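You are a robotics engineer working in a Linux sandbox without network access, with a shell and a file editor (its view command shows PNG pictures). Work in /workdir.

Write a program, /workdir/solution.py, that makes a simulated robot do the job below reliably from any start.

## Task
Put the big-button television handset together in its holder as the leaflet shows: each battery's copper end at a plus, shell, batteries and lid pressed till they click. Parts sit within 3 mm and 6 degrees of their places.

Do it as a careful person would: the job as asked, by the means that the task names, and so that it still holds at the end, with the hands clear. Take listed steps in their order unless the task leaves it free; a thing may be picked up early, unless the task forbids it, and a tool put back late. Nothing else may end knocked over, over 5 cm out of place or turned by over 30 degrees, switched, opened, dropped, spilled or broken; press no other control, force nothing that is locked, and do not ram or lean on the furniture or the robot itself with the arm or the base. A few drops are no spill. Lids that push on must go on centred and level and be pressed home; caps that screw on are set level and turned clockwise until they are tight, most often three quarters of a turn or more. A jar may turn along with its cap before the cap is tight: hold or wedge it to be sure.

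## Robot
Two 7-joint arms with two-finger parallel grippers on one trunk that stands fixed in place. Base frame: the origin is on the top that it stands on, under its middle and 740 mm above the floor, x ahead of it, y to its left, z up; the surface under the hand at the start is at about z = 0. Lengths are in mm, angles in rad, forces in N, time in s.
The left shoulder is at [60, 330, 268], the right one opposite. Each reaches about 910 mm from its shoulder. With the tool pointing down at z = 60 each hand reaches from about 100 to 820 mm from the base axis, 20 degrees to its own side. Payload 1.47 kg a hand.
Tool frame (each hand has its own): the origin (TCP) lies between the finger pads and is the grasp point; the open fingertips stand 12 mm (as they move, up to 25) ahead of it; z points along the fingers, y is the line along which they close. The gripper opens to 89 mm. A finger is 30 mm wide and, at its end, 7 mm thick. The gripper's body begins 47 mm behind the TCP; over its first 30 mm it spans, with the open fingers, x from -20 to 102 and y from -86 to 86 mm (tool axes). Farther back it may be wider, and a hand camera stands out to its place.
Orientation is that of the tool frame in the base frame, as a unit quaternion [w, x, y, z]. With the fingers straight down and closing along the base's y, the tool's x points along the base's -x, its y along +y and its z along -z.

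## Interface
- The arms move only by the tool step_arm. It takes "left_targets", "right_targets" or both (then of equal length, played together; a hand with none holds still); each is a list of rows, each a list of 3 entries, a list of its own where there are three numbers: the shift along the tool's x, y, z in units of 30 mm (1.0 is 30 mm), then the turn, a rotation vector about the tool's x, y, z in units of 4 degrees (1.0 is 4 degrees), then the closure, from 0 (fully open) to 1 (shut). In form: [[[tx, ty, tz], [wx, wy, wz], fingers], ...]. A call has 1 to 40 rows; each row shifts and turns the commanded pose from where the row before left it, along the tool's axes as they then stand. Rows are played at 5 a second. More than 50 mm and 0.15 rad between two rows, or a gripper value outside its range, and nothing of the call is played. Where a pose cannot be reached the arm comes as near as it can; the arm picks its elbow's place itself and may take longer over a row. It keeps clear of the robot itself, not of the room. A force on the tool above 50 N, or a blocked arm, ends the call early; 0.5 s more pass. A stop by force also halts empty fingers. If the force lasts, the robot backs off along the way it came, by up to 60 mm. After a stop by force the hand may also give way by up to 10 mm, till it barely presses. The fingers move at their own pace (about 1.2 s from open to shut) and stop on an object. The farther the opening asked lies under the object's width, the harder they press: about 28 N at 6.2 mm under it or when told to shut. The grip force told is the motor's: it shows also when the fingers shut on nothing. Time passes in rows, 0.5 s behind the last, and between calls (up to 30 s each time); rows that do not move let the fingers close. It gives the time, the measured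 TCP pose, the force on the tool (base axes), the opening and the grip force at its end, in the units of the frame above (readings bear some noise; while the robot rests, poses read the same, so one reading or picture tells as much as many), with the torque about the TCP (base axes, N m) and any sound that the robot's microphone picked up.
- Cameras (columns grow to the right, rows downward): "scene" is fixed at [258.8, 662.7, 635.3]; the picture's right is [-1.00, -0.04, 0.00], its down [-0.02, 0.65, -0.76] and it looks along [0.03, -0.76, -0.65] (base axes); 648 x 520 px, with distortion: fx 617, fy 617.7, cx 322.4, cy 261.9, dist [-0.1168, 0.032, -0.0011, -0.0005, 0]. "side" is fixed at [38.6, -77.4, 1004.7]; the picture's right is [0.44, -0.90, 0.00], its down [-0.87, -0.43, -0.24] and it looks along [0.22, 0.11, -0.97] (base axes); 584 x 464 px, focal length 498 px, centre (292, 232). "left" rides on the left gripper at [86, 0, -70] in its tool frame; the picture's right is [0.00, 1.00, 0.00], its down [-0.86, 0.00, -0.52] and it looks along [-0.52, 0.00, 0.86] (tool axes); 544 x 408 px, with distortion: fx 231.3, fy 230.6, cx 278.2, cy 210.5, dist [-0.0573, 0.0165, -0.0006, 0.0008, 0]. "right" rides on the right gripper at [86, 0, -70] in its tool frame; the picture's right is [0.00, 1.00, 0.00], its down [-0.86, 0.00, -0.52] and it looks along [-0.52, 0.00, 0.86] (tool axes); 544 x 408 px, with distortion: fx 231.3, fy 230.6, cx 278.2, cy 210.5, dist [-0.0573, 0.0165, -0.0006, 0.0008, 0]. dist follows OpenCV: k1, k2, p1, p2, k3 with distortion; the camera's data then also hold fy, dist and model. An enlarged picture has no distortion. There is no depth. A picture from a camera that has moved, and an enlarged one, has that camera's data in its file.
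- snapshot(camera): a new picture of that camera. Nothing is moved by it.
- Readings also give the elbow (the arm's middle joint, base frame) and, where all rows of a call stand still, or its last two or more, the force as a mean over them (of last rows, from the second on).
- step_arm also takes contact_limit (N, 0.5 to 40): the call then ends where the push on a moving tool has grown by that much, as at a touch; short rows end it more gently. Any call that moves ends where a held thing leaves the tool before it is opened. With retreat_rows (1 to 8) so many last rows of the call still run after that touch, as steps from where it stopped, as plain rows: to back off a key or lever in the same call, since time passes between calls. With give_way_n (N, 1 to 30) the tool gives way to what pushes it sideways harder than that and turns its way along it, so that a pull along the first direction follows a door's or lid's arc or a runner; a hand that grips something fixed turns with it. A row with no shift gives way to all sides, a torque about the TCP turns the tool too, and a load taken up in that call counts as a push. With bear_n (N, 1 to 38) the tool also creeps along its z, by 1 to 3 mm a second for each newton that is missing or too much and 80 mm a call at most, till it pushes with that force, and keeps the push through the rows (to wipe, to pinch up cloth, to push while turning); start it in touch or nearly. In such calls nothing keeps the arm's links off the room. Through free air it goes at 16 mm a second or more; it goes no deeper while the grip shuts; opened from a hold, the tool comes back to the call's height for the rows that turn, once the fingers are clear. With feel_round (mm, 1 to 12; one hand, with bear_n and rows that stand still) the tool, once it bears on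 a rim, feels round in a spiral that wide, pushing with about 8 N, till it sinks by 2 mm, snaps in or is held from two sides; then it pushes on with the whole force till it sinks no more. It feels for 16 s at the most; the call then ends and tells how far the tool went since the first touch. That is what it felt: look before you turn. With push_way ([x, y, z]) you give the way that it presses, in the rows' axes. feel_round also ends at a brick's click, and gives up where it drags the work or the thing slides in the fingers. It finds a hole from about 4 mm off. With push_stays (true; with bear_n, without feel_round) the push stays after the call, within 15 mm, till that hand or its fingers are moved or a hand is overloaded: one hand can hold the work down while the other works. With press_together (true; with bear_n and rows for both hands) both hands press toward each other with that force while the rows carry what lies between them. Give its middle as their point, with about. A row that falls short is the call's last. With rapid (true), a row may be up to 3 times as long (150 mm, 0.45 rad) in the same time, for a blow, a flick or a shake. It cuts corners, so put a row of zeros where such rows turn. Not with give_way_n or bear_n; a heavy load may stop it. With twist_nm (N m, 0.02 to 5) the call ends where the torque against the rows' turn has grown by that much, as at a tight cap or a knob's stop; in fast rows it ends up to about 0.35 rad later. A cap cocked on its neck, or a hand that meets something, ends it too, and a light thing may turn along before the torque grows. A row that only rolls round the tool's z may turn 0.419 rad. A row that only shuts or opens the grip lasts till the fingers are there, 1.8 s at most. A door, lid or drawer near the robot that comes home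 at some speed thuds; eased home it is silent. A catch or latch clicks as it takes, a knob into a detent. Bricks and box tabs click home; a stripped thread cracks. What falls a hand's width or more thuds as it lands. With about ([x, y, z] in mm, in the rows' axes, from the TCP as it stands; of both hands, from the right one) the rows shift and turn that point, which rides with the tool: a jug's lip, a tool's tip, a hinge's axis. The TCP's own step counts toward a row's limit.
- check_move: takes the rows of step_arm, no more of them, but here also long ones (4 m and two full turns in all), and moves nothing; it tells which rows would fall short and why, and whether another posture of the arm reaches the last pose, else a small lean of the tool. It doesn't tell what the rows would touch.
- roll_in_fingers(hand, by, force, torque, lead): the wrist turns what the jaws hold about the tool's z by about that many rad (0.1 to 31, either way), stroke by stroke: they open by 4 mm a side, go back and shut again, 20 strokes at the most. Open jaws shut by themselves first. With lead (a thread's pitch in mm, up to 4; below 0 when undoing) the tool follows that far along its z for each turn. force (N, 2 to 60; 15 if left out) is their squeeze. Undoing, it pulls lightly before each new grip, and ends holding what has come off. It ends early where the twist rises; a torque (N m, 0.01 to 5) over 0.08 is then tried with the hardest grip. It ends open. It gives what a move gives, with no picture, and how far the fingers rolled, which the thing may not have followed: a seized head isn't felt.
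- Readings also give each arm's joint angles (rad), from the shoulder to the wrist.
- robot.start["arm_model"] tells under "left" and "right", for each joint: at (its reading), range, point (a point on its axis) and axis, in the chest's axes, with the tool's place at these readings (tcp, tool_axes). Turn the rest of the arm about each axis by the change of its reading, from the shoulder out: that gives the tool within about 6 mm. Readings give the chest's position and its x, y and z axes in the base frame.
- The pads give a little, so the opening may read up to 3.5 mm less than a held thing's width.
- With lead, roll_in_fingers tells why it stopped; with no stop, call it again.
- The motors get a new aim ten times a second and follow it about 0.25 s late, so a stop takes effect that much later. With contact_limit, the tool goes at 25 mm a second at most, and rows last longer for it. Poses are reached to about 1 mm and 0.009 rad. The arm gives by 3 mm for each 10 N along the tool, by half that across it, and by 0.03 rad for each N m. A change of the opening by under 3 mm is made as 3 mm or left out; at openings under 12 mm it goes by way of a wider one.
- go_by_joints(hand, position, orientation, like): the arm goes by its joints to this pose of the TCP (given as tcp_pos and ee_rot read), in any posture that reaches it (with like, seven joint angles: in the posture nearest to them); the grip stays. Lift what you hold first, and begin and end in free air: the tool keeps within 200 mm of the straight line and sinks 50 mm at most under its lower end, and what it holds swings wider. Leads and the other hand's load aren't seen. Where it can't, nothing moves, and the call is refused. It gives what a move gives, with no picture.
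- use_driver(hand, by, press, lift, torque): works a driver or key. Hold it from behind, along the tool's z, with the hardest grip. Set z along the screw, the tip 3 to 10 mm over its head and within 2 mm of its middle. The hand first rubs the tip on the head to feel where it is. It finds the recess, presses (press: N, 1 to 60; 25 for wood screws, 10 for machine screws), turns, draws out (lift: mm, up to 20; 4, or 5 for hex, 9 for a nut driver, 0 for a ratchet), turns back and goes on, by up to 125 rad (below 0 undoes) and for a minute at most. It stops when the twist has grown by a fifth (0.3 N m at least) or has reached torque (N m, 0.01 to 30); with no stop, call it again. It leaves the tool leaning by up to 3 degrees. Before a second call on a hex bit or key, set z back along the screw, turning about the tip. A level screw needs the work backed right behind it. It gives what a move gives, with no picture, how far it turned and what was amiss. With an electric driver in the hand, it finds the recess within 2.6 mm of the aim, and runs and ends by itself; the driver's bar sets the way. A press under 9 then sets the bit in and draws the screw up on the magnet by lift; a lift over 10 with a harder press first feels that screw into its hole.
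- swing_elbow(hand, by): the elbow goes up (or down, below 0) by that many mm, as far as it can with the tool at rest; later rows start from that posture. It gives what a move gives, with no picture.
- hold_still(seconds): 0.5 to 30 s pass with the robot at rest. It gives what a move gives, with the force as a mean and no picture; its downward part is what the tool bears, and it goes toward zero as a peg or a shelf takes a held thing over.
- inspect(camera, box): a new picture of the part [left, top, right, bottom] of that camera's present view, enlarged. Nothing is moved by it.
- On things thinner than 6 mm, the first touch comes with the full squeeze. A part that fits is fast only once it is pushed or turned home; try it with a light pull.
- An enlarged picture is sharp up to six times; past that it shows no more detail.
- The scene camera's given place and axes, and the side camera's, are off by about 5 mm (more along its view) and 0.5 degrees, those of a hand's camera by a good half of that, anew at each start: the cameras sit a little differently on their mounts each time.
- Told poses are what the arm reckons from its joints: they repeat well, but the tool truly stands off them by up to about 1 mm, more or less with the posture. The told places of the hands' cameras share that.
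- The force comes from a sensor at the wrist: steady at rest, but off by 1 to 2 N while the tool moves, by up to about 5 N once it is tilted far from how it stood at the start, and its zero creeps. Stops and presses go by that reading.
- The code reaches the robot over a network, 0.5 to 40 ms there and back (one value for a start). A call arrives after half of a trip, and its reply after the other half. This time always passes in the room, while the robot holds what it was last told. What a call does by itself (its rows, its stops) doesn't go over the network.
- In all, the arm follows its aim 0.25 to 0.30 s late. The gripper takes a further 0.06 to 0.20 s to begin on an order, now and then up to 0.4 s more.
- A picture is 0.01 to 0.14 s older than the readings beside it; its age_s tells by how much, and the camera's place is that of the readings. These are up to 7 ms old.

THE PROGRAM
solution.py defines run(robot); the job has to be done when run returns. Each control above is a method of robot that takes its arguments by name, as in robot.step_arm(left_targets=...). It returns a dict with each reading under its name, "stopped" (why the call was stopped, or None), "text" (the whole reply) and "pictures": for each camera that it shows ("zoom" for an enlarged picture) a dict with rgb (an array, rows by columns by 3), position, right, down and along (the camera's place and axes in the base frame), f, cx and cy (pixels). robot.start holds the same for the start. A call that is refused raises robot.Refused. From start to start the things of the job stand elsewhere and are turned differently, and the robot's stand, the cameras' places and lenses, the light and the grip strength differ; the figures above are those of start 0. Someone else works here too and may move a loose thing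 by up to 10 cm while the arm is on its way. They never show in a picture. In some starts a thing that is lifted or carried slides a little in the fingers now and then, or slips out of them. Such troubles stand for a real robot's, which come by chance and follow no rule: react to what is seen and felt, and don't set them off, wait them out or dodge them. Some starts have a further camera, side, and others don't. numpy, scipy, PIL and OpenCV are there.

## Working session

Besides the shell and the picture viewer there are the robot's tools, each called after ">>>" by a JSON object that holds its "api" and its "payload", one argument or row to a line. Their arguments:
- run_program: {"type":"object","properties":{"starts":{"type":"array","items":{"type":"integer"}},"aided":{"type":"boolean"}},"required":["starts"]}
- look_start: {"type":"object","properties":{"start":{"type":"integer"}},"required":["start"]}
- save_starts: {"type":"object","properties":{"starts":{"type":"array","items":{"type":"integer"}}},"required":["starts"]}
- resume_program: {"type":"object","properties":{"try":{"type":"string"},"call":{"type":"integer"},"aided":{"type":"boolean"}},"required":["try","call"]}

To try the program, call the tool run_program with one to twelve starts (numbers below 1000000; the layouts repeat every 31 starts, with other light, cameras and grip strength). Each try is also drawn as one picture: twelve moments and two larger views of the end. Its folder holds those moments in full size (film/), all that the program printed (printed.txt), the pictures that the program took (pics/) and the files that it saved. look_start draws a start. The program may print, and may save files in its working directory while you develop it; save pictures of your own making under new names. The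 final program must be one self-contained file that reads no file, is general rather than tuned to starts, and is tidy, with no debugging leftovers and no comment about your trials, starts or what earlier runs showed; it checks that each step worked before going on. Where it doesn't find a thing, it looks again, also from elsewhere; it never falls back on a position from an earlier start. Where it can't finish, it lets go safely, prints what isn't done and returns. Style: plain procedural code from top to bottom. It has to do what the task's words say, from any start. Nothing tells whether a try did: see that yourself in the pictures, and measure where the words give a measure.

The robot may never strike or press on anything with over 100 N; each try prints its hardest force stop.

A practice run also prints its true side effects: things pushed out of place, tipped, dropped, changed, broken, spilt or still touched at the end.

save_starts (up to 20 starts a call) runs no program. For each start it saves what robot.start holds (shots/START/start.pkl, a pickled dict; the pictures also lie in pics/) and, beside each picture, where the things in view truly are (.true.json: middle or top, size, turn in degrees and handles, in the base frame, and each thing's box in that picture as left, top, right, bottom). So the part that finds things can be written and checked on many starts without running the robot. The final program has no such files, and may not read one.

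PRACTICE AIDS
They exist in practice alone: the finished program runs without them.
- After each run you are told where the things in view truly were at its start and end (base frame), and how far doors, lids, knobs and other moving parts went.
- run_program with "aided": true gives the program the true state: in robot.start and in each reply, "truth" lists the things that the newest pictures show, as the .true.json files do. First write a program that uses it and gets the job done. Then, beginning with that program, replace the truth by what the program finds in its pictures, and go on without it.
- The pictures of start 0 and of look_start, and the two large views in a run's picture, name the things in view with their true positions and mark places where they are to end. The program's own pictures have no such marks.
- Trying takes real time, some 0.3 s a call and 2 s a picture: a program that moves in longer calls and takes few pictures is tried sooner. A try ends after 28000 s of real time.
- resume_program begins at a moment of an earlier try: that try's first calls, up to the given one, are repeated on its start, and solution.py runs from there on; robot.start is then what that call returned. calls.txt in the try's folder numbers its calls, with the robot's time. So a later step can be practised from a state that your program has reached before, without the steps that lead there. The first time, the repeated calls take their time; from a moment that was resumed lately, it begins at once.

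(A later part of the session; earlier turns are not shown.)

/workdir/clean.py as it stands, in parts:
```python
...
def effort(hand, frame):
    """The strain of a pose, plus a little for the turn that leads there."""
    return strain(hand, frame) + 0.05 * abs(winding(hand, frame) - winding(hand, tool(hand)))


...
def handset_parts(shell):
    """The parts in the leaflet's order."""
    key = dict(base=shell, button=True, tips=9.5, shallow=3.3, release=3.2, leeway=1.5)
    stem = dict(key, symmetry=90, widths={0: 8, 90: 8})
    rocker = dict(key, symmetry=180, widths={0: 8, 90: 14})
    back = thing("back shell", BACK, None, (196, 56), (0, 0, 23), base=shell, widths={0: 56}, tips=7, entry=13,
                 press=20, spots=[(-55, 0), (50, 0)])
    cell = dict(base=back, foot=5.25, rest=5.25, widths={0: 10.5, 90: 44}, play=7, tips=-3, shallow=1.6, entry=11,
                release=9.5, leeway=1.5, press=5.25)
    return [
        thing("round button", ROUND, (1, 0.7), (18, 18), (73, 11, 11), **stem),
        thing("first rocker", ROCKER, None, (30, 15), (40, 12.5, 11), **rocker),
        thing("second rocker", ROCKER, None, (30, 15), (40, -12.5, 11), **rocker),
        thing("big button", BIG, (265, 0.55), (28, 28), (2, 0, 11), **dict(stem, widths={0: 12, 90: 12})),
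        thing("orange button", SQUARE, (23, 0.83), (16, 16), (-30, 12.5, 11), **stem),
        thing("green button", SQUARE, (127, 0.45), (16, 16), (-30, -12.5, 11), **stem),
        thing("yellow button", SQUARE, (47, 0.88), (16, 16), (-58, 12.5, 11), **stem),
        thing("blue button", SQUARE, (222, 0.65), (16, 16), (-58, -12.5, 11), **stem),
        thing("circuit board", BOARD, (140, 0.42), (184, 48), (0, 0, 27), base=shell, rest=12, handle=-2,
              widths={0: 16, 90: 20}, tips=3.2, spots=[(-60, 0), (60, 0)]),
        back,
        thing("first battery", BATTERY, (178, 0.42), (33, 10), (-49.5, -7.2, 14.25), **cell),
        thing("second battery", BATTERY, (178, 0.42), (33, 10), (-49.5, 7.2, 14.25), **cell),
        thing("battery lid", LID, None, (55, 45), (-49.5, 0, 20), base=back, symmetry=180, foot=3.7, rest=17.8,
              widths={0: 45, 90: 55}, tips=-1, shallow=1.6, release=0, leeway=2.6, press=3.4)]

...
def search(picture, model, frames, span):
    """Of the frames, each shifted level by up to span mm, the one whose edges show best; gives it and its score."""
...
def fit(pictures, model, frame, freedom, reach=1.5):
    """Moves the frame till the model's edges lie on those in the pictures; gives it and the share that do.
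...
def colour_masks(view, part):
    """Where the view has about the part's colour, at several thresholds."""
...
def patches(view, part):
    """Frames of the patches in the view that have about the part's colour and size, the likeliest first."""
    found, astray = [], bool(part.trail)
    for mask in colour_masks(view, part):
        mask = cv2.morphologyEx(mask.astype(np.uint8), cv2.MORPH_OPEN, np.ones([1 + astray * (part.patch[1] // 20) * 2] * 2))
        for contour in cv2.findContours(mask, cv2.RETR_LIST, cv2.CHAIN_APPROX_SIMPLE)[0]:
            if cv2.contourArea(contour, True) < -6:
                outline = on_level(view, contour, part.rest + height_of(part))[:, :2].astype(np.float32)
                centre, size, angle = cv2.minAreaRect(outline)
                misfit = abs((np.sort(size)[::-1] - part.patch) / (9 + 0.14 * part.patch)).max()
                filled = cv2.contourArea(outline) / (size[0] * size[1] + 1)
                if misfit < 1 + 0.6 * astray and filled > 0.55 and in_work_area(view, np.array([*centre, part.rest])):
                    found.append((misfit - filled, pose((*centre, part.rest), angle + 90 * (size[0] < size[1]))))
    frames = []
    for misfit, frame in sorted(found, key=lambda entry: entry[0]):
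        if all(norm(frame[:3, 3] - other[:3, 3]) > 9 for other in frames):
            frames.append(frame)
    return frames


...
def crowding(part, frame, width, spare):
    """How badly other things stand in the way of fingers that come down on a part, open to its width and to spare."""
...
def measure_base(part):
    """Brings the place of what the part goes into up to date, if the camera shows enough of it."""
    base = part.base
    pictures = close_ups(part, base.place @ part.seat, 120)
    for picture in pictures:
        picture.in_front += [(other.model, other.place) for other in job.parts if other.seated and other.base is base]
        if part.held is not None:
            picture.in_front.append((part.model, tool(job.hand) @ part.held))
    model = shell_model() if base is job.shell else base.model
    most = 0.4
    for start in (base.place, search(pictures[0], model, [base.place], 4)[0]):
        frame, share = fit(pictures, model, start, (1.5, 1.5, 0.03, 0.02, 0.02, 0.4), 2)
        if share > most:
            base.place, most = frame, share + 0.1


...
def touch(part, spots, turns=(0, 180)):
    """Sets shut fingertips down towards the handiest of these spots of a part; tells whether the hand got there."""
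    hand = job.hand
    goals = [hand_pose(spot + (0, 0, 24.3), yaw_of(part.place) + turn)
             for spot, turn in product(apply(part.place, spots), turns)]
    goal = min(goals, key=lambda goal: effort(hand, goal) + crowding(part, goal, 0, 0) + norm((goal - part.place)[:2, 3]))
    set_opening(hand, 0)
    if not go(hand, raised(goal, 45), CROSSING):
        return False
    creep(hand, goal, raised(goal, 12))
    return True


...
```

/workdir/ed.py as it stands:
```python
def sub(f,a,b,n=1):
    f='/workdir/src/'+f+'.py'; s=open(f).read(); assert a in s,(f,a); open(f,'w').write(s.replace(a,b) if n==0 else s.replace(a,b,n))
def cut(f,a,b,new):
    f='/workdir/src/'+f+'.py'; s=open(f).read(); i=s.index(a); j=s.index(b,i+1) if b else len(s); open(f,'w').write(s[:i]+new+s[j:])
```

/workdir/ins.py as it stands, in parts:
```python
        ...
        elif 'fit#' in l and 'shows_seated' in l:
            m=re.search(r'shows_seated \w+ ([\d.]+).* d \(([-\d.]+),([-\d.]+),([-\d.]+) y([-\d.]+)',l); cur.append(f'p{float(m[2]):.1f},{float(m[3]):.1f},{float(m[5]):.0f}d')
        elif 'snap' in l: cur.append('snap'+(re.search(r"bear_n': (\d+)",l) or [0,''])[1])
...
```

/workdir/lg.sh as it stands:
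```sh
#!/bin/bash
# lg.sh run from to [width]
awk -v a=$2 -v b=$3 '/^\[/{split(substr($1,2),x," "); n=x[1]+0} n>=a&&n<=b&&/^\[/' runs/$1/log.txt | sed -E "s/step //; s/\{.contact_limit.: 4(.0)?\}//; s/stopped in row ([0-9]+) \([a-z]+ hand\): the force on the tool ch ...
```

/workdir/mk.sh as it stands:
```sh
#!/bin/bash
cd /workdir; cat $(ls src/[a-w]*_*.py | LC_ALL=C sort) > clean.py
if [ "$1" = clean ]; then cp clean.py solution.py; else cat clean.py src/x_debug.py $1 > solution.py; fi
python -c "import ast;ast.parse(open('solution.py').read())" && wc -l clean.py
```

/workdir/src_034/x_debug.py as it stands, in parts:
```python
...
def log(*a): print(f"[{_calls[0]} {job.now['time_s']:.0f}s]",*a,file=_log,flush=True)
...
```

```bash
cd /workdir && ./lg.sh 040_start70 262 300 150 | grep "fit#\|====\|!!" | head -50; echo; ./lg.sh 040_start74 218 232 170 | grep -v swin; echo;  ./lg.sh 040_start86 258 270 170 | grep -v swin; ./lg.sh 040_start83 324 328 170
```

```text
[263 355s] fit#98 shows_seated SQUARE 0.96 (-58.07,-12.55,11.08 y-179.79 t-0.0,-0.0) d (-0.23,-0.18,0.08 y0.29 t-0.0,-0.0)
[266 357s] fit#99 shows_seated ROUND 0.89 (72.91,10.57,10.99 y-91.01 t0.0,0.1) d (0.02,0.18,-0.01 y-0.93 t0.0,0.1)
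[267 357s] fit#100 shows_seated ROCKER 0.27 (40.54,13.44,11.01 y179.82 t-0.0,-0.0) d (-0.81,-1.30,0.00 y-0.10 t-0.0,-0.0)
[267 357s] !!!! FAILED shows_seated first rocker
[268 357s] fit#101 shows_seated ROCKER 0.83 (39.92,-13.24,10.90 y-0.43 t-0.0,0.0) d (0.22,-0.38,-0.10 y-0.35 t-0.0,0.0)
[269 357s] fit#102 shows_seated BIG 0.87 (1.87,-0.20,10.67 y90.17 t0.0,0.0) d (0.11,-0.15,-0.33 y0.25 t0.0,0.0)
[270 357s] fit#103 shows_seated SQUARE 0.92 (-30.20,12.52,10.97 y179.78 t0.0,0.0) d (-0.06,-0.29,-0.03 y-0.15 t0.0,0.0)
[271 357s] fit#104 shows_seated SQUARE 0.79 (-30.21,-12.62,10.95 y-89.45 t0.0,-0.0) d (-0.15,0.09,-0.05 y0.63 t0.0,-0.0)
[272 357s] fit#105 shows_seated SQUARE 0.91 (-58.47,11.89,10.99 y-179.90 t0.0,0.0) d (0.21,0.38,-0.01 y0.18 t0.0,0.0)
[273 357s] fit#106 shows_seated SQUARE 0.88 (-58.22,-12.57,10.98 y179.67 t0.0,-0.0) d (-0.09,-0.16,-0.01 y-0.25 t0.0,-0.0)
[276 361s] fit#107 shows_seated ROCKER 0.43 (40.73,10.30,11.01 y179.34 t-0.0,0.0) d (-1.00,1.84,0.00 y-0.58 t-0.0,0.0)
[276 361s] !!!! FAILED shows_seated first rocker
[279 363s] fit#108 shows_seated ROCKER 0.31 (40.76,10.70,11.01 y-179.69 t0.0,-0.0) d (-1.03,1.44,0.01 y0.39 t0.0,-0.0)
[279 363s] !!!! FAILED shows_seated first rocker
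[283 366s] fit#109 identify* ROCKER 0.76 (40.15,-13.11,11.22 y179.77 t0.1,0.5) d (0.10,-9.81,11.39 y-0.29 t0.1,0.5)
[284 366s] fit#110 identify* ROCKER 0.37 (8.03,90.95,18.44 y-0.26 t16.3,-15.1) d (0.76,-5.14,18.61 y-179.82 t16.3,-15.1)
[285 366s] fit#111 identify* ROCKER 0.60 (39.95,-95.12,12.22 y0.29 t-6.2,-48.0) d (0.93,2.01,12.39 y-179.75 t-6.2,-48.0)
[286 366s] fit#112 identify* ROCKER 0.52 (48.45,90.06,25.06 y-24.52 t64.1,-2.3) d (3.15,-2.84,25.23 y158.28 t64.1,-2.3)
[289 388s] fit#113 identify* ROCKER 0.96 (40.96,-104.95,-0.13 y-0.08 t0.0,-0.0) d (1.56,2.59,15.53 y10.68 t9.6,-47.1)
[290 388s] ==== plan first rocker left 0 (0, 0, 0) (40.96,-104.95,-0.13 y-0.08 t0.0,-0.0)
[292 398s] fit#114 locate ROCKER 0.83 (40.59,-104.98,-0.13 y-0.20 t0.0,0.0) d (-0.37,-0.03,-0.01 y-0.12 t0.0,0.0)
[296 408s] fit#115 sits_well ROCKER 0.68 (40.44,12.63,21.87 y180.00 t-0.0,0.2) d (-0.36,-0.23,0.00 y-0.00 t-0.0,0.0)
[297 408s] fit#116 measure_base shell 0.84 (-0.64,0.06,-0.00 y-0.12 t0.0,0.0) d (-0.36,0.36,-0.00 y-0.04 t-0.0,-0.0)
[297 408s] fit#117 measure_base shell 0.84 (-0.65,0.07,-0.00 y-0.13 t0.0,0.0) d (0.14,-0.13,-0.00 y-0.05 t-0.0,-0.0)

[218 282s] fit#95 shows_seated BOARD 0.90 (-0.50,-0.44,27.12 y-0.06 t0.1,0.0) d (0.19,0.02,0.09 y-0.05 t0.1,0.0)
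[219 282s] ==== plan back shell left 0 (0, 0, 0) (116.49,-174.75,-0.08 y138.18 t-0.0,0.0)
[220 285s] l go/hover 13 (-0.43,-0.40,86.68 y0.09 t0.1,0.0) F [ 0.2 -0.4 0.4] o 60.0 J-0.1,-0.0,-0.3 
[222 285s] fit#96 measure_base shell 0.48 (0.04,-0.46,0.02 y-0.27 t0.0,0.0) d (0.73,-0.00,-0.00 y-0.26 t-0.0,0.0)
[222 285s] fit#97 measure_base shell 0.47 (-1.89,-0.57,0.02 y-0.17 t0.0,0.0) d (-0.14,0.25,-0.00 y-0.16 t0.0,-0.0)
[223 290s] l go/hover 20 (116.95,-174.44,62.98 y138.39 t-0.0,0.1) F [ 0.2 -0.6 0.5] o 75.9 J0.2,0.6,-0.4 
[225 290s] fit#98 locate BACK 0.81 (115.67,-174.97,-0.08 y138.18 t-0.0,-0.0) d (0.46,0.71,0.00 y0.00 t-0.0,-0.0)
[226 294s] l creep/grasp 13 (115.89,-174.94,28.48 y138.28 t0.1,0.1) F [ 0.1 -0.5 0.6] o 69.9 J0.1,0.6,-0.4 
[227 295s] l set_opening/holding/gras 1 (115.96,-175.01,28.48 y138.28 t0.1,0.1) F [ 0.1 -0.6 0.7] o 0.0 J0.1,0.6,-0.4 
[227 295s] !!!! FAILED grasp back shell
[228 297s] l set_opening/let_go/pick_ 1 (115.96,-175.01,28.48 y138.28 t0.1,0.1) F [ 0.2 -0.6 0.7] o 63.6 J0.1,0.6,-0.4 
[229 298s] l slide/lift/let_go 4 (115.82,-174.58,58.48 y138.28 t0.1,0.1) F [ 0.4 -0.7 0.5] o 63.6 J0.1,0.6,-0.4 
[232 302s] l go/look_down 9 (115.25,-178.40,229.18 y90.03 t0.0,0.0) F [ 0.3 -0.8 0.7] o 88.5 J-0.1,0.4,-0.1 

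[258 317s] fit#108 identify BATTERY 0.89 (247.06,-162.54,5.17 y124.65 t0.0,0.0) d (3.46,0.14,-0.01 y0.00 t0.0,0.0)
[258 317s] fit#109 identify BATTERY 0.53 (252.72,-170.72,5.17 y-55.18 t-0.0,-0.0) d (-3.52,-0.14,-0.01 y0.17 t-0.0,-0.0)
[259 317s] fit#110 identify BATTERY 0.76 (140.32,-122.09,9.55 y111.30 t13.1,0.3) d (2.65,2.28,4.37 y6.71 t13.1,0.3)
[259 317s] fit#111 identify BATTERY 0.43 (142.71,-130.82,9.67 y-68.71 t-12.8,-0.3) d (-3.61,-2.17,4.49 y6.70 t-12.8,-0.3)
[260 317s] ==== plan first battery right 0 (35, 11, 0) (247.16,-162.59,5.17 y124.74 t0.0,0.0)
[261 324s] r go/hover 15 (-48.75,-5.44,93.83 y-0.17 t-0.0,-0.2) F [-0.2 -0.5 0.5] o 60.0 J0.6,0.1,0.2 
[262 324s] fit#112 measure_base BACK 0.86 (0.72,0.59,23.07 y-0.12 t0.0,-0.0) d (0.42,-0.98,0.00 y-0.01 t-0.0,0.0)
[262 324s] fit#113 measure_base BACK 0.86 (0.73,0.58,23.07 y-0.13 t0.0,-0.0) d (-0.07,0.01,0.00 y-0.02 t-0.0,-0.0)
[263 329s] r go/hover 22 (243.78,-158.53,71.83 y124.63 t34.9,0.1) F [0.9 0. 0.3] o 30.8 J1.0,-0.3,-0.6 
[264 329s] fit#114 locate BATTERY 0.82 (246.30,-161.54,5.15 y124.37 t-0.0,0.0) d (1.36,0.11,-0.02 y-0.37 t-0.0,-0.0)
[265 334s] r creep/grasp 14 (242.67,-157.14,37.73 y124.63 t34.9,0.1) F [ 0.9 -0.2 0.2] o 18.0 J1.3,-0.2,-0.9 
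[266 336s] r set_opening/holding/gras 1 (242.37,-156.84,38.63 y124.63 t34.9,0.1) F [ 0.5 -0.2 4.5] o 0.0 J1.3,-0.2,-0.9 
[266 336s] !!!! FAILED grasp first battery
[267 337s] r set_opening/let_go/pick_ 1 (242.47,-156.84,38.73 y124.63 t34.9,0.1) F [ 0.9 -0.1 0.3] o 18.8 J1.3,-0.2,-0.9 
[268 339s] r slide/lift/let_go 4 (242.67,-157.24,67.73 y124.63 t34.9,0.1) F [ 0.6 -0.2 0.1] o 18.8 J1.2,-0.4,-0.8 
[324 421s] l creep/touch/press_home 15 (-47.95,7.62,65.52 y179.51 t-0.2,0.0) F [ 0.5 -0.3 1.6] o 0.0 J0.9,0.4,0.0 
[325 424s] l bear/press_home 8 (-47.55,8.02,65.22 y179.59 t-0.1,-0.1) F [-2.1 3.1 11.7] o 0.0 J0.9,0.4,0.0 {'bear_n': 12} {'heard': 'snap'}
[326 425s] l slide/lift/press_home 4 (-47.85,7.52,88.92 y179.59 t-0.2,0.0) F [ 0.4 -0.3 -0.4] o 0.0 J0.9,0.3,0.0 
[327 432s] l go/park 32 (-656.22,26.17,296.32 y150.01 t0.5,0.0) F [ 0.8 -0.5 -0.2] o 0.0 J0.5,-0.6,-0.8 
[327 432s] GO FAILED left (-654.32,26.69,299.82 y149.91 t-0.0,0.0) at (-656.22,26.17,296.32 y150.01 t0.5,0.0) [ 0.55 -0.6 -0.84 2.18 -0.44 1.42 -2.21]
[328 434s] swin r straighten/plan/pick_up 0 (546.83,-199.00,301.92 y-15.04 t-0.2,-0.3) F [-0.9 -0.1 0. ] o 44.1 J-0.7,-0.4,-0.5 {'hand': 'right', 'by': 300} 
```

```bash
cd /workdir && ./lg.sh 040_start70 70 160 130 | grep "fit#\|====\|!!\|holding" | awk '!/identify/ || $5>0.6' | grep -v measure_base | head -70
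```

```text
[73 75s] fit#45 shows_seated ROUND 0.90 (73.33,11.42,11.05 y-89.53 t0.0,-0.0) d (-0.47,0.32,0.05 y0.50 t0.0,-0.0)
[74 75s] ==== plan first rocker left 0 (0, 0, 0) (-218.28,-89.61,-0.18 y-154.08 t-0.0,-0.0)
[76 78s] fit#46 locate ROCKER 0.91 (-219.06,-90.10,-0.14 y-153.50 t0.0,-0.0) d (0.91,0.09,0.03 y0.58 t0.0,-0.0)
[78 83s] l set_opening/holding/gras 1 (-219.35,-90.35,34.73 y-153.68 t-0.1,0.1) F [0.1 0.1 0.4] o 7.8 J0.6,-0.5,-0.5 
[81 88s] fit#47 sits_well ROCKER 0.69 (39.47,13.17,21.16 y179.89 t-0.2,0.1) d (0.01,-0.47,0.00 y-0.03 t-0.0,0.1)
[88 96s] fit#50 shows_seated ROCKER 0.79 (39.18,12.99,10.94 y-179.64 t0.0,0.1) d (0.79,0.11,-0.06 y0.42 t0.0,0.1)
[89 96s] ==== plan second rocker left 180 (0, 0, 0) (-141.15,-133.51,-0.16 y-32.99 t-0.0,0.0)
[91 100s] fit#51 locate ROCKER 0.84 (-141.63,-133.77,-0.16 y-33.06 t-0.0,-0.0) d (-0.26,-0.48,0.00 y-0.07 t-0.0,-0.0)
[93 104s] l set_opening/holding/gras 1 (-141.71,-133.95,34.93 y146.74 t-0.1,0.1) F [-0.2 0.3 0.7] o 0.0 J0.8,-0.5,-0.3 
[93 104s] !!!! FAILED grasp second rocker
[99 110s] fit#52 identify* ROCKER 0.88 (-184.34,-206.58,-0.15 y153.84 t-0.0,0.0) d (0.88,1.76,0.02 y0.97 t-0.0,0.0)
[103 118s] fit#53 identify* ROCKER 0.88 (-184.68,-206.32,-0.14 y153.87 t0.0,-0.0) d (0.42,-0.09,0.00 y0.03 t0.0,-0.0)
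[105 128s] ==== plan second rocker left 270 (35, 0, 0) (-184.68,-206.32,-0.14 y153.87 t0.0,-0.0)
[108 130s] fit#54 locate ROCKER 0.85 (-184.73,-206.53,-0.14 y153.96 t-0.0,0.0) d (-0.05,0.21,-0.00 y0.09 t-0.0,0.0)
[110 137s] l set_opening/holding/gras 1 (-178.39,-193.10,32.63 y63.89 t35.0,0.3) F [-0.1 0.4 0.1] o 13.7 J1.0,-0.1,-0.4 
[111 139s] l set_opening/holding/set_ 1 (-178.39,-193.10,32.63 y63.89 t35.0,0.3) F [-0.1 0.2 0.2] o 13.7 J1.0,-0.1,-0.4 
[113 143s] l set_opening/holding/set_ 1 (-13.29,-116.53,48.83 y64.03 t35.0,-0.2) F [-0.3 0.7 0.4] o 13.7 J1.1,0.3,-0.3 
[117 148s] ==== plan second rocker left 270 (0, 0, 0) (-19.89,-129.73,0.00 y153.96 t0.0,0.0)
[119 150s] fit#55 locate ROCKER 0.81 (-19.61,-130.15,-0.13 y155.34 t-0.0,-0.0) d (-0.44,0.26,-0.13 y1.38 t-0.0,-0.0)
[121 155s] l set_opening/holding/gras 1 (-19.41,-130.82,34.73 y65.32 t-0.1,0.1) F [-0.2 0.2 0.2] o 13.7 J1.2,-0.1,-0.2 
[123 157s] fit#56 sits_well ROCKER 0.60 (40.67,-11.64,22.17 y179.82 t-0.4,-0.2) d (-0.10,0.14,-0.00 y0.01 t-0.0,-0.0)
[129 163s] fit#59 shows_seated ROCKER 0.39 (39.95,-10.73,11.14 y-179.67 t-0.0,0.0) d (-0.32,-1.56,0.14 y0.29 t-0.0,0.0)
[129 163s] !!!! FAILED shows_seated second rocker
[133 164s] fit#60 identify* ROCKER 0.83 (39.52,13.13,10.75 y-179.94 t-0.2,-2.1) d (0.42,4.12,10.92 y2.30 t-0.2,-2.1)
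[134 164s] fit#61 identify* ROCKER 0.81 (40.87,-12.64,13.55 y-0.18 t11.0,0.4) d (-0.63,4.36,13.72 y176.68 t11.0,0.4)
[137 176s] fit#62 identify* ROCKER 0.82 (41.07,-12.48,13.95 y-0.16 t11.0,0.5) d (0.27,0.16,0.35 y-0.01 t0.0,0.2)
[138 176s] ==== plan second rocker left 90 (0, -11, 0) TRAIL (41.07,-12.48,13.95 y-0.16 t11.0,0.5)
[141 192s] l set_opening/holding/gras 1 (34.27,-1.09,46.53 y89.52 t-0.6,-10.8) F [0.1 0. 0.5] o 14.1 J1.0,0.1,-0.2 
[142 193s] l set_opening/holding/set_ 1 (34.37,-1.09,46.63 y89.52 t-0.6,-10.8) F [ 0.2 -0.1 0.7] o 14.1 J1.0,0.1,-0.2 
[144 196s] l set_opening/holding/set_ 1 (40.61,-118.50,48.63 y90.04 t0.1,-0.5) F [-0.1 0.2 0.3] o 14.1 J1.1,-0.0,-0.0 
[148 201s] ==== plan second rocker left 90 (0, 0, 0) (40.48,-130.09,0.00 y-0.16 t0.0,0.0)
[150 202s] fit#63 locate ROCKER 0.89 (41.12,-130.39,-0.13 y-2.11 t-0.0,0.0) d (0.64,-0.30,-0.13 y-1.95 t-0.0,0.0)
[152 207s] l set_opening/holding/gras 1 (40.99,-130.70,34.03 y87.97 t-0.0,0.0) F [0. 0.4 0.7] o 13.7 J1.1,0.0,0.0 
[154 210s] fit#64 sits_well ROCKER 0.72 (40.61,-11.27,21.07 y0.05 t-0.1,-0.0) d (0.32,0.51,0.01 y0.01 t-0.0,-0.0)
[160 215s] fit#67 shows_seated ROCKER 0.93 (40.44,-12.68,11.13 y0.20 t0.0,0.0) d (0.61,-0.03,0.13 y0.02 t0.0,0.0)
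```

```bash
cd /workdir && ./lg.sh 040_start70 122 129 170 | grep -v swin; python - <<'E'
import re,glob
n=0;b=0
for d in glob.glob('runs/040*'):
    L=[l for l in open(d+'/log.txt') if 'measure_base' in l and 'fit#' in l]
    for a,c in zip(L[::2],L[1::2]):
        n+=1; sa,sc=float(a.split()[5]),float(c.split()[5])
        if sc>max(sa+0.1,0.4) or sa<0.4: print(d[-7:],a.strip()[:110],'|',' '.join(c.split()[5:8]))
print(n)
E
```

```text
[122 157s] l go/put_in 10 (40.36,-12.10,57.13 y89.81 t-0.2,-0.3) F [0. 0.3 0.2] o 13.7 J1.0,0.1,-0.2 
[123 157s] fit#56 sits_well ROCKER 0.60 (40.67,-11.64,22.17 y179.82 t-0.4,-0.2) d (-0.10,0.14,-0.00 y0.01 t-0.0,-0.0)
[124 157s] fit#57 measure_base shell 0.74 (-0.38,0.18,0.00 y0.04 t0.0,-0.0) d (-0.33,-0.46,0.00 y0.10 t0.0,0.0)
[124 157s] fit#58 measure_base shell 0.74 (-0.38,0.18,0.00 y0.04 t0.0,-0.0) d (0.17,0.04,0.00 y0.10 t0.0,0.0)
[125 159s] l creep/lower_in 5 (40.05,-13.10,50.03 y89.81 t0.0,0.2) F [-0.2 0.2 0.5] o 13.7 J1.0,0.2,-0.2 TOUCH 5
[126 160s] l set_opening/let_go/put_i 1 (40.05,-13.10,50.03 y89.81 t0.0,0.2) F [-0.2 0.1 0.6] o 22.6 J1.0,0.2,-0.2 
[127 162s] l slide/lift/let_go 4 (40.05,-13.10,80.23 y89.81 t0.0,0.2) F [-0.1 0.1 0.6] o 22.6 J1.0,0.1,-0.2 
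[128 163s] l go/hover 2 (39.86,-11.90,81.23 y89.81 t0.0,0.2) F [0.1 0.2 0.5] o 37.7 J1.0,0.1,-0.2 
[129 163s] fit#59 shows_seated ROCKER 0.39 (39.95,-10.73,11.14 y-179.67 t-0.0,0.0) d (-0.32,-1.56,0.14 y0.29 t-0.0,0.0)
[129 163s] !!!! FAILED shows_seated second rocker
start86 [252 316s] fit#104 measure_base BACK 0.45 (0.26,-0.63,23.07 y-0.05 t0.0,-0.0) d (0.84,-0.16,0.00 y0.01 t-0.0,0 | 0.93 (0.30,1.57,23.07 y-0.11
start83 [208 237s] fit#95 measure_base shell 0.38 (0.70,0.54,0.02 y-0.14 t0.0,-0.0) d (0.99,1.20,0.00 y-0.15 t0.0,-0.0 | 0.41 (-1.35,0.66,0.02 y0.03
119
```

```bash
cd /workdir && python - <<'E'
from ed import *
sub('g_work','''    most = 0.4
    for start in (base.place, search(pictures[0], model, [base.place], 4)[0]):
        frame, share = fit(pictures, model, start, (1.5, 1.5, 0.03, 0.02, 0.02, 0.4), 2)
        if share > most:
            base.place, most = frame, share + 0.1
''','''    near, far = [fit(pictures, model, start, (1.5, 1.5, 0.03, 0.02, 0.02, 0.4), 2)
                 for start in (base.place, search(pictures[0], model, [base.place], 4)[0])]
    frame, share = far if far[1] > near[1] + 0.1 else near
    if share > 0.4:
        base.place = frame
''')
import re,glob,collections
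rows=[]
for d in sorted(glob.glob('runs/040*')+glob.glob('runs/027*')+glob.glob('runs/026*')+glob.glob('runs/034*')+glob.glob('runs/031*')):
    L=open(d+'/log.txt').read().split('\n'); name=None
    for i,l in enumerate(L):
        m=re.search(r'==== plan (\w+ \w+) (\w+) (\d+)',l)
        if m: name=m[1]; turn=m[3]
        if 'creep/grasp' in l: gz=float(re.search(r'\(([-\d.]+),([-\d.]+),([-\d.]+)',l)[3])
        if 'creep/lower_in' in l and ('button' in name or 'rocker' in name):
            z=float(re.search(r'\(([-\d.]+),([-\d.]+),([-\d.]+)',l)[3])
            nxt=' '.join(L[i+1:i+8]); 
            rows.append((d[5:],name,turn,round(z-gz-11,1),'force on' in l,'feel' in L[i+1],'FAILED shows' in nxt))
print(len(rows))
for r in rows:
    if r[4] or r[5] or r[6]: print(*r)
import numpy as np
print(np.percentile([r[3] for r in rows if not r[4]],[0,5,50,95,100]))
E
```

```text
275
026_start12 round button 0 4.6 True False False
026_start12 first rocker 180 7.1 True True False
026_start12 big button 0 5.0 True True False
026_start12 blue button 180 5.6 True True False
026_start13 round button 270 5.1 True True False
026_start13 first rocker 90 3.0 True False False
026_start14 green button 90 4.1 True False False
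026_start14 yellow button 90 4.5 True False False
026_start18 round button 90 5.4 True True False
026_start18 orange button 180 6.1 True True False
026_start18 green button 270 5.3 True False False
026_start18 yellow button 180 6.2 True True False
026_start20 yellow button 90 4.8 True True False
026_start28 round button 90 5.3 True True False
026_start28 first rocker 180 4.9 True True False
026_start28 second rocker 270 4.2 True False False
026_start28 big button 180 5.2 True True False
026_start28 orange button 0 3.6 True False False
027_start18 round button 90 4.5 True False False
027_start18 big button 90 4.8 True False False
027_start18 orange button 180 5.3 True True False
027_start18 green button 270 4.4 True False False
027_start18 yellow button 270 5.2 True True False
027_start18 blue button 180 4.9 True True False
027_start19 orange button 180 4.3 True False False
027_start19 green button 180 5.4 True True False
027_start19 yellow button 270 4.4 True False False
027_start23 round button 90 4.8 False False True
027_start23 second rocker 0 5.3 True True False
027_start27 round button 90 4.8 True False False
027_start27 second rocker 0 4.9 True True False
027_start29 round button 90 4.7 True False False
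027_start42 second rocker 0 4.7 True False False
027_start46 yellow button 0 5.1 True True False
027_start46 blue button 0 5.1 True True False
027_start47 big button 180 7.1 True True False
031_start32 second rocker 180 4.9 True True False
031_start32 blue button 90 5.2 True True False
031_start39 round button 0 4.8 False True False
031_start39 yellow button 90 5.5 True True False
031_start39 blue button 90 4.5 True False False
031_start48 orange button 180 5.4 True True False
031_start48 green button 270 5.3 True True False
031_start48 yellow button 180 4.9 True True False
034_start31 yellow button 180 7.0 True True False
034_start34 round button 90 5.0 True True False
034_start43 second rocker 90 5.6 True True False
034_start43 green button 90 4.8 True True False
034_start44 first rocker 90 4.8 True True False
034_start44 second rocker 90 5.1 True True False
034_start44 orange button 90 4.9 True True False
034_start44 green button 180 4.3 True False False
034_start44 blue button 90 5.1 True True False
034_start52 round button 90 5.3 True True False
034_start52 first rocker 180 5.3 True True False
034_start52 second rocker 180 5.1 True True False
034_start55 first rocker 180 5.0 True True False
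034_start56 round button 0 5.0 True True False
034_start56 first rocker 90 4.9 True False False
034_start56 yellow button 180 4.7 True False False
034_start61 first rocker 180 5.1 True True False
034_start61 big button 90 4.9 True True False
034_start61 green button 90 4.3 True False False
034_start61 blue button 270 4.5 True False False
040_start63 orange button 0 5.2 True True False
040_start63 yellow button 0 5.8 True True False
040_start67 blue button 270 4.8 True True False
040_start70 round button 270 5.1 True True False
040_start70 first rocker 0 5.7 True True False
040_start70 second rocker 270 4.2 True False True
040_start70 second rocker 90 4.3 True False False
040_start70 orange button 0 5.3 True True False
040_start74 round button 0 4.5 True False False
040_start74 first rocker 180 4.9 False True False
040_start74 green button 90 4.8 True True False
040_start74 yellow button 180 4.9 True True False
040_start74 blue button 180 4.8 True True False
040_start75 green button 180 4.9 True True False
040_start79 big button 0 4.4 True False False
040_start79 orange button 90 4.6 True False False
040_start79 blue button 0 5.2 True True False
040_start83 yellow button 180 4.0 True False False
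040_start83 blue button 180 5.6 True True False
040_start86 round button 90 4.6 True False False
040_start86 first rocker 0 4.9 True True False
040_start86 second rocker 180 5.6 True True False
040_start86 big button 90 5.7 False True False
[1.9  2.6  3.25 4.6  5.7 ]
```

```bash
cd /workdir && python - <<'E'
import re,glob,collections
rows=[]
for d in sorted(glob.glob('runs/040*')+glob.glob('runs/027*')+glob.glob('runs/026*')+glob.glob('runs/034*')+glob.glob('runs/031*')):
    L=open(d+'/log.txt').read().split('\n'); name=None
    Z=lambda l: float(re.search(r'\(([-\d.]+),([-\d.]+),([-\d.]+)',l)[3])
    for i,l in enumerate(L):
        m=re.search(r'==== plan (\w+ \w+) (\w+) (\d+)',l)
        if m: name=m[1]; turn=m[3]
        if 'creep/grasp' in l: gz=Z(l)
        if 'feel_round' in l:
            t=lambda l:int(re.search(r' (\d+)s\]',l)[1])
            rows.append((name[:6]+name.split()[1][:3],round(Z(L[i-1])-gz-11,1),round(Z(l)-gz-11,1),t(l)-t(L[i-1]),'F' if 'FAILED' in ' '.join(L[i+1:i+8]) else ''))
print('; '.join(' '.join(map(str,r)) for r in rows))
E
```

```text
first roc 7.1 1.9 2 ; big bubut 5.0 -0.3 3 ; blue bbut 5.6 -0.4 3 ; batterlid 18.7 16.1 10 ; round but 5.1 2.2 7 ; back sshe 17.5 13.3 17 ; batterlid 17.1 15.5 7 ; round but 5.4 -0.1 6 ; orangebut 6.1 -0.1 4 ; yellowbut 6.2 -0.1 4 ; circuiboa 10.3 4.0 4 ; yellowbut 4.8 -0.7 3 ; back sshe 16.5 13.2 10 ; batterlid 17.5 15.8 6 ; round but 5.3 2.8 6 ; first roc 4.9 -0.3 2 ; big bubut 5.2 -0.5 9 ; back sshe 16.1 13.6 10 ; orangebut 5.3 -0.3 7 ; yellowbut 5.2 0.0 13 ; blue bbut 4.9 -0.3 3 ; back sshe 15.7 13.5 18 ; batterlid 17.9 15.9 17 ; green but 5.4 -0.1 3 ; back sshe 16.4 13.1 10 ; secondroc 5.3 -0.8 3 ; secondroc 4.9 -0.8 2 ; batterlid 17.1 15.6 15 ; back sshe 16.6 13.7 8 ; batterlid 17.8 16.1 6 ; yellowbut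 5.1 -0.5 3 ; blue bbut 5.1 -0.6 5 ; back sshe 15.2 13.2 11 ; batterlid 17.8 15.4 8 ; big bubut 7.1 1.8 12 ; batterlid 16.9 15.8 17 ; secondroc 4.9 -0.3 2 ; blue bbut 5.2 -0.5 3 ; batterlid 37.9 36.0 11 F; batterlid 37.3 31.5 8 F; batterlid 31.0 29.8 7 ; round but 4.8 -1.0 5 ; yellowbut 5.5 1.5 8 ; circuiboa 10.1 4.0 4 ; orangebut 5.4 -0.1 8 ; green but 5.3 -0.5 9 ; yellowbut 4.9 -0.7 7 ; yellowbut 7.0 1.3 7 ; back sshe 14.9 13.1 18 ; batterlid 31.1 31.5 7 F; round but 5.0 -0.2 11 ; secondroc 5.6 2.6 14 ; green but 4.8 -0.9 6 ; first roc 4.8 2.1 8 ; secondroc 5.1 3.0 18 ; orangebut 4.9 -0.1 8 ; blue bbut 5.1 -0.8 5 ; round but 5.3 -0.1 3 ; first roc 5.3 -0.6 3 ; secondroc 5.1 -0.4 3 ; first roc 5.0 0.0 2 ; round but 5.0 1.2 8 ; back sshe 17.5 13.2 12 ; first roc 5.1 -0.4 10 ; big bubut 4.9 -0.3 17 ; back sshe 16.2 14.2 11 ; orangebut 5.2 -0.6 5 ; yellowbut 5.8 -0.1 3 ; circuiboa 8.7 3.2 18 ; back sshe 16.0 13.1 18 ; batterlid 17.3 16.0 6 ; blue bbut 4.8 2.4 18 ; round but 5.1 -0.7 4 ; first roc 5.7 0.0 3 ; orangebut 5.3 -0.5 5 ; circuiboa 9.1 4.1 7 ; back sshe 16.5 13.6 8 ; first roc 4.9 -0.4 8 ; green but 4.8 -0.5 8 ; yellowbut 4.9 -0.7 10 ; blue bbut 4.8 -1.0 4 ; batterlid 17.2 16.3 7 ; green but 4.9 -0.5 6 ; batterlid 17.5 15.6 6 ; blue bbut 5.2 -1.0 5 ; blue bbut 5.6 0.4 3 ; back sshe 16.1 11.8 6 ; batterlid 17.9 15.6 8 ; first roc 4.9 -0.6 14 ; secondroc 5.6 -0.5 6 ; big bubut 5.7 0.3 2 
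```

```bash
cd /workdir && python - <<'E'
from ed import *
sub('bb_models','release=3.2, leeway=1.5)','release=3.2, leeway=0.7)')
sub('e_find','''    found, astray = [], bool(part.trail)
    for mask in colour_masks(view, part):
        mask = cv2.morphologyEx(mask.astype(np.uint8), cv2.MORPH_OPEN, np.ones([1 + astray * (part.patch[1] // 20) * 2] * 2))
''','''    found, astray = [], bool(part.trail)
    thinnest = 1 + 2 * (part.patch[1] // 20) * astray
    for mask in colour_masks(view, part):
        mask = cv2.morphologyEx(mask.astype(np.uint8), cv2.MORPH_OPEN, np.ones((thinnest, thinnest)))
''')
sub('g_work','''    goal = min(goals, key=lambda goal: effort(hand, goal) + crowding(part, goal, 0, 0) + norm((goal - part.place)[:2, 3]))
''','''    goal = min(goals, key=lambda at: effort(hand, at) + crowding(part, at, 0, 0) + norm((at - part.place)[:2, 3]))
''')
E
awk 'length>120{print FILENAME": "FNR}' src/[a-h]*.py; cat drop_b.py | tail -3; ./mk.sh drop_b.py
```

```text
DROPS['round button']=(20,200)
QUIET=True
for _k in ('circuit board','back shell','first battery','second battery','battery lid'): DROPS.pop(_k)
1296 clean.py
```

>>> {"api": "run_program", "payload": {
  "starts": [64,71,77,90]
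}}

```text
start 64: the program ran to its end; ended at 1094 s after 669 calls; force stops 0; side effects: none; picture: runs/041_start64/film.png
truly, at the start (base frame, mm): round button middle [454.0, 145.0, 8.0], turned 14.0 degrees; rocker button middle [191.0, 158.0, 8.0], turned -78.0 degrees; rocker button middle [410.0, 200.0, 8.0], turned -99.0 degrees; big round button middle [249.0, 50.0, 8.0], turned -96.0 degrees; square button middle [333.0, 224.0, 8.0], turned 122.0 degrees; square button middle [171.0, 61.0, 8.0], turned -119.0 degrees; square button middle [320.0, 161.0, 8.0], turned 109.0 degrees; square button middle [487.0, 105.0, 8.0], turned -105.0 degrees; circuit board middle [474.0, -20.0, 17.0], turned -86.0 degrees; handset back shell middle [183.0, -101.0, 10.0], turned 105.0 degrees; copper-ended battery middle [337.0, -322.0, 5.0], turned -55.0 degrees; copper-ended battery middle [363.0, -216.0, 13.0], turned -100.0 degrees; battery lid middle [427.0, -228.0, 18.0], turned -100.0 degrees; battery rest middle [378.0, -219.0, 9.0], turned -100.0 degrees; router middle [574.0, -338.0, 80.0], turned -90.0 degrees; handset leaflet middle [620.0, -30.0, 133.0], turned -89.0 degrees
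truly, at the end (base frame, mm): round button middle [366.0, -113.0, 19.0], turned 89.0 degrees; rocker button middle [368.0, -80.0, 19.0], turned -90.0 degrees; rocker button middle [342.0, -80.0, 19.0], turned -90.0 degrees; big round button middle [355.0, -42.0, 19.0], turned -93.0 degrees; square button middle [368.0, -10.0, 19.0], turned 90.0 degrees; square button middle [342.0, -10.0, 19.0], turned 180.0 degrees; square button middle [368.0, 18.0, 19.0], turned -90.0 degrees; square button middle [342.0, 18.0, 19.0], turned -180.0 degrees; circuit board middle [355.0, -40.0, 32.0], turned -90.0 degrees; handset back shell middle [355.0, -39.0, 33.0], turned -90.0 degrees; copper-ended battery middle [362.0, 10.0, 37.0], turned 90.0 degrees; copper-ended battery middle [348.0, 10.0, 37.0], turned -90.0 degrees; battery lid middle [355.0, 10.0, 43.0], turned -90.0 degrees; network plug middle [410.0, -523.0, 7.0], turned -90.0 degrees; video lead middle [294.0, -405.0, 3.0]
| roubut 69: down show | firroc 103: down show gras gras tip gras down | secroc 223: down show down | bigbut 266: down show | orabut 299: down show tip tip | grebut 366: down show tip | yelbut 416: down show tip tip | blubut 487: down show tip tip The handset is put together.

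start 71: the program ran to its end; ended at 483 s after 290 calls; force stops 0; side effects: rc front is still touched; picture: runs/041_start71/film.png
truly, at the start (base frame, mm): round button middle [406.0, 141.0, 8.0], turned -125.0 degrees; rocker button middle [227.0, 164.0, 8.0], turned 42.0 degrees; rocker button middle [277.0, 129.0, 8.0], turned -32.0 degrees; big round button middle [452.0, 65.0, 8.0], turned -114.0 degrees; square button middle [440.0, 210.0, 8.0], turned 95.0 degrees; square button middle [252.0, 74.0, 8.0], turned -79.0 degrees; square button middle [385.0, 101.0, 8.0], turned -82.0 degrees; square button middle [344.0, 114.0, 8.0], turned 160.0 degrees; circuit board middle [449.0, -94.0, 17.0], turned -84.0 degrees; handset back shell middle [176.0, -35.0, 10.0], turned -24.0 degrees; copper-ended battery middle [168.0, -246.0, 5.0], turned -106.0 degrees; copper-ended battery middle [294.0, -228.0, 13.0], turned -90.0 degrees; battery lid middle [360.0, -216.0, 18.0], turned -97.0 degrees; battery rest middle [310.0, -210.0, 9.0], turned -97.0 degrees; handset front shell middle [355.0, -40.0, 24.0], turned -90.0 degrees; handset leaflet middle [615.0, -66.0, 133.0], turned -89.0 degrees
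truly, at the end (base frame, mm): round button middle [353.0, -42.0, 16.0], turned 44.0 degrees; rocker button middle [227.0, 164.0, 8.0], turned 42.0 degrees; rocker button middle [277.0, 129.0, 8.0], turned -32.0 degrees; big round button middle [452.0, 65.0, 8.0], turned -114.0 degrees; square button middle [440.0, 210.0, 8.0], turned 95.0 degrees; square button middle [252.0, 74.0, 8.0], turned -79.0 degrees; square button middle [385.0, 101.0, 8.0], turned -82.0 degrees; square button middle [344.0, 114.0, 8.0], turned 160.0 degrees; circuit board middle [449.0, -94.0, 17.0], turned -84.0 degrees; handset back shell middle [176.0, -35.0, 10.0], turned -24.0 degrees; copper-ended battery middle [168.0, -246.0, 5.0], turned -106.0 degrees; copper-ended battery middle [294.0, -228.0, 13.0], turned -90.0 degrees; battery lid middle [360.0, -216.0, 18.0], turned -97.0 degrees; handset front shell middle [160.0, -680.0, 278.0], turned -105.0 degrees; network plug middle [410.0, -523.0, 7.0], turned -90.0 degrees; video lead middle [293.0, -405.0, 3.0]
| roubut 54: down show gras gras gras gras gras gras gras gras gras gras gras gras gras gras gras Stopped: the round button would not go in. Not fitted: round button, first rocker, second rocker, big button, orange button, green button, yellow button, blue button, circuit board, back shell, first battery, second battery, battery lid

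start 77: the program ran to its end; ended at 484 s after 287 calls; force stops 0; side effects: none; picture: runs/041_start77/film.png
truly, at the start (base frame, mm): round button middle [453.0, 210.0, 8.0], turned -82.0 degrees; rocker button middle [281.0, 255.0, 8.0], turned 1.0 degrees; rocker button middle [408.0, 272.0, 8.0], turned 21.0 degrees; big round button middle [353.0, 216.0, 8.0], turned -88.0 degrees; square button middle [473.0, 305.0, 8.0], turned -155.0 degrees; square button middle [218.0, 141.0, 8.0], turned 144.0 degrees; square button middle [252.0, 183.0, 8.0], turned 11.0 degrees; square button middle [395.0, 216.0, 8.0], turned -154.0 degrees; circuit board middle [460.0, 60.0, 17.0], turned -90.0 degrees; handset back shell middle [171.0, -66.0, 10.0], turned -82.0 degrees; copper-ended battery middle [255.0, -57.0, 5.0], turned -119.0 degrees; copper-ended battery middle [362.0, -188.0, 5.0], turned -88.0 degrees; battery lid middle [426.0, -114.0, 18.0], turned -89.0 degrees; handset leaflet middle [601.0, 142.0, 133.0], turned -89.0 degrees; battery rest middle [376.0, -115.0, 9.0], turned -89.0 degrees; router middle [574.0, -238.0, 80.0], turned -90.0 degrees
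truly, at the end (base frame, mm): round button middle [438.0, 102.0, 8.0], turned -20.0 degrees; rocker button middle [281.0, 255.0, 8.0], turned 1.0 degrees; rocker button middle [408.0, 272.0, 8.0], turned 21.0 degrees; big round button middle [353.0, 216.0, 8.0], turned -88.0 degrees; square button middle [473.0, 305.0, 8.0], turned -155.0 degrees; square button middle [218.0, 141.0, 8.0], turned 144.0 degrees; square button middle [252.0, 183.0, 8.0], turned 11.0 degrees; square button middle [395.0, 216.0, 8.0], turned -154.0 degrees; circuit board middle [468.0, 58.0, 17.0], turned -93.0 degrees; handset back shell middle [171.0, -66.0, 10.0], turned -82.0 degrees; copper-ended battery middle [255.0, -57.0, 5.0], turned -119.0 degrees; copper-ended battery middle [362.0, -188.0, 5.0], turned -88.0 degrees; battery lid middle [426.0, -114.0, 18.0], turned -89.0 degrees
| roubut 62: down show gras gras gras drag gras gras gras drag gras gras gras drag gras gras gras Stopped: the round button would not go in. Not fitted: round button, first rocker, second rocker, big button, orange button, green button, yellow button, blue button, circuit board, back shell, first battery, second battery, battery lid

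start 90: the program ran to its end; ended at 1716 s after 932 calls; force stops 0; side effects: none; picture: runs/041_start90/film.png
truly, at the start (base frame, mm): round button middle [410.0, 190.0, 8.0], turned -91.0 degrees; rocker button middle [237.0, 174.0, 8.0], turned 32.0 degrees; rocker button middle [450.0, 93.0, 8.0], turned 32.0 degrees; big round button middle [280.0, 98.0, 8.0], turned -116.0 degrees; square button middle [457.0, 155.0, 8.0], turned 117.0 degrees; square button middle [130.0, 109.0, 8.0], turned 18.0 degrees; square button middle [424.0, 225.0, 8.0], turned -91.0 degrees; square button middle [385.0, 128.0, 8.0], turned -42.0 degrees; circuit board middle [445.0, -65.0, 17.0], turned -90.0 degrees; handset back shell middle [159.0, -18.0, 10.0], turned 56.0 degrees; copper-ended battery middle [256.0, -213.0, 13.0], turned -93.0 degrees; copper-ended battery middle [415.0, -292.0, 5.0], turned -140.0 degrees; battery lid middle [365.0, -218.0, 18.0], turned -93.0 degrees; handset front shell middle [355.0, -40.0, 24.0], turned -90.0 degrees; ribbed rest middle [445.0, -65.0, 6.0], turned -90.0 degrees; battery rest middle [315.0, -216.0, 9.0], turned -93.0 degrees
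truly, at the end (base frame, mm): round button middle [367.0, -112.0, 19.0], turned -89.0 degrees; rocker button middle [368.0, -79.0, 19.0], turned 90.0 degrees; rocker button middle [343.0, -80.0, 19.0], turned 90.0 degrees; big round button middle [355.0, -41.0, 19.0], turned -90.0 degrees; square button middle [368.0, -10.0, 19.0], turned 90.0 degrees; square button middle [342.0, -9.0, 19.0], turned -90.0 degrees; square button middle [368.0, 19.0, 19.0], turned 90.0 degrees; square button middle [342.0, 19.0, 19.0], turned 90.0 degrees; circuit board middle [355.0, -39.0, 32.0], turned -90.0 degrees; handset back shell middle [355.0, -39.0, 33.0], turned -90.0 degrees; copper-ended battery middle [348.0, 10.0, 37.0], turned -90.0 degrees; copper-ended battery middle [362.0, 10.0, 37.0], turned 89.0 degrees; battery lid middle [355.0, 10.0, 43.0], turned -90.0 degrees; network plug middle [410.0, -523.0, 7.0], turned -90.0 degrees; video lead middle [294.0, -405.0, 3.0]
| roubut 62: down show down | firroc 109: down show gras tip | secroc 216: down show gras gras gras drag tip | bigbut 370: down show | orabut 404: down show down | grebut 450: down show tip tip | yelbut 528: down show tip tip | blubut 596: down show tip tip loca down sits down down down show loca down down The handset is put together.
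```

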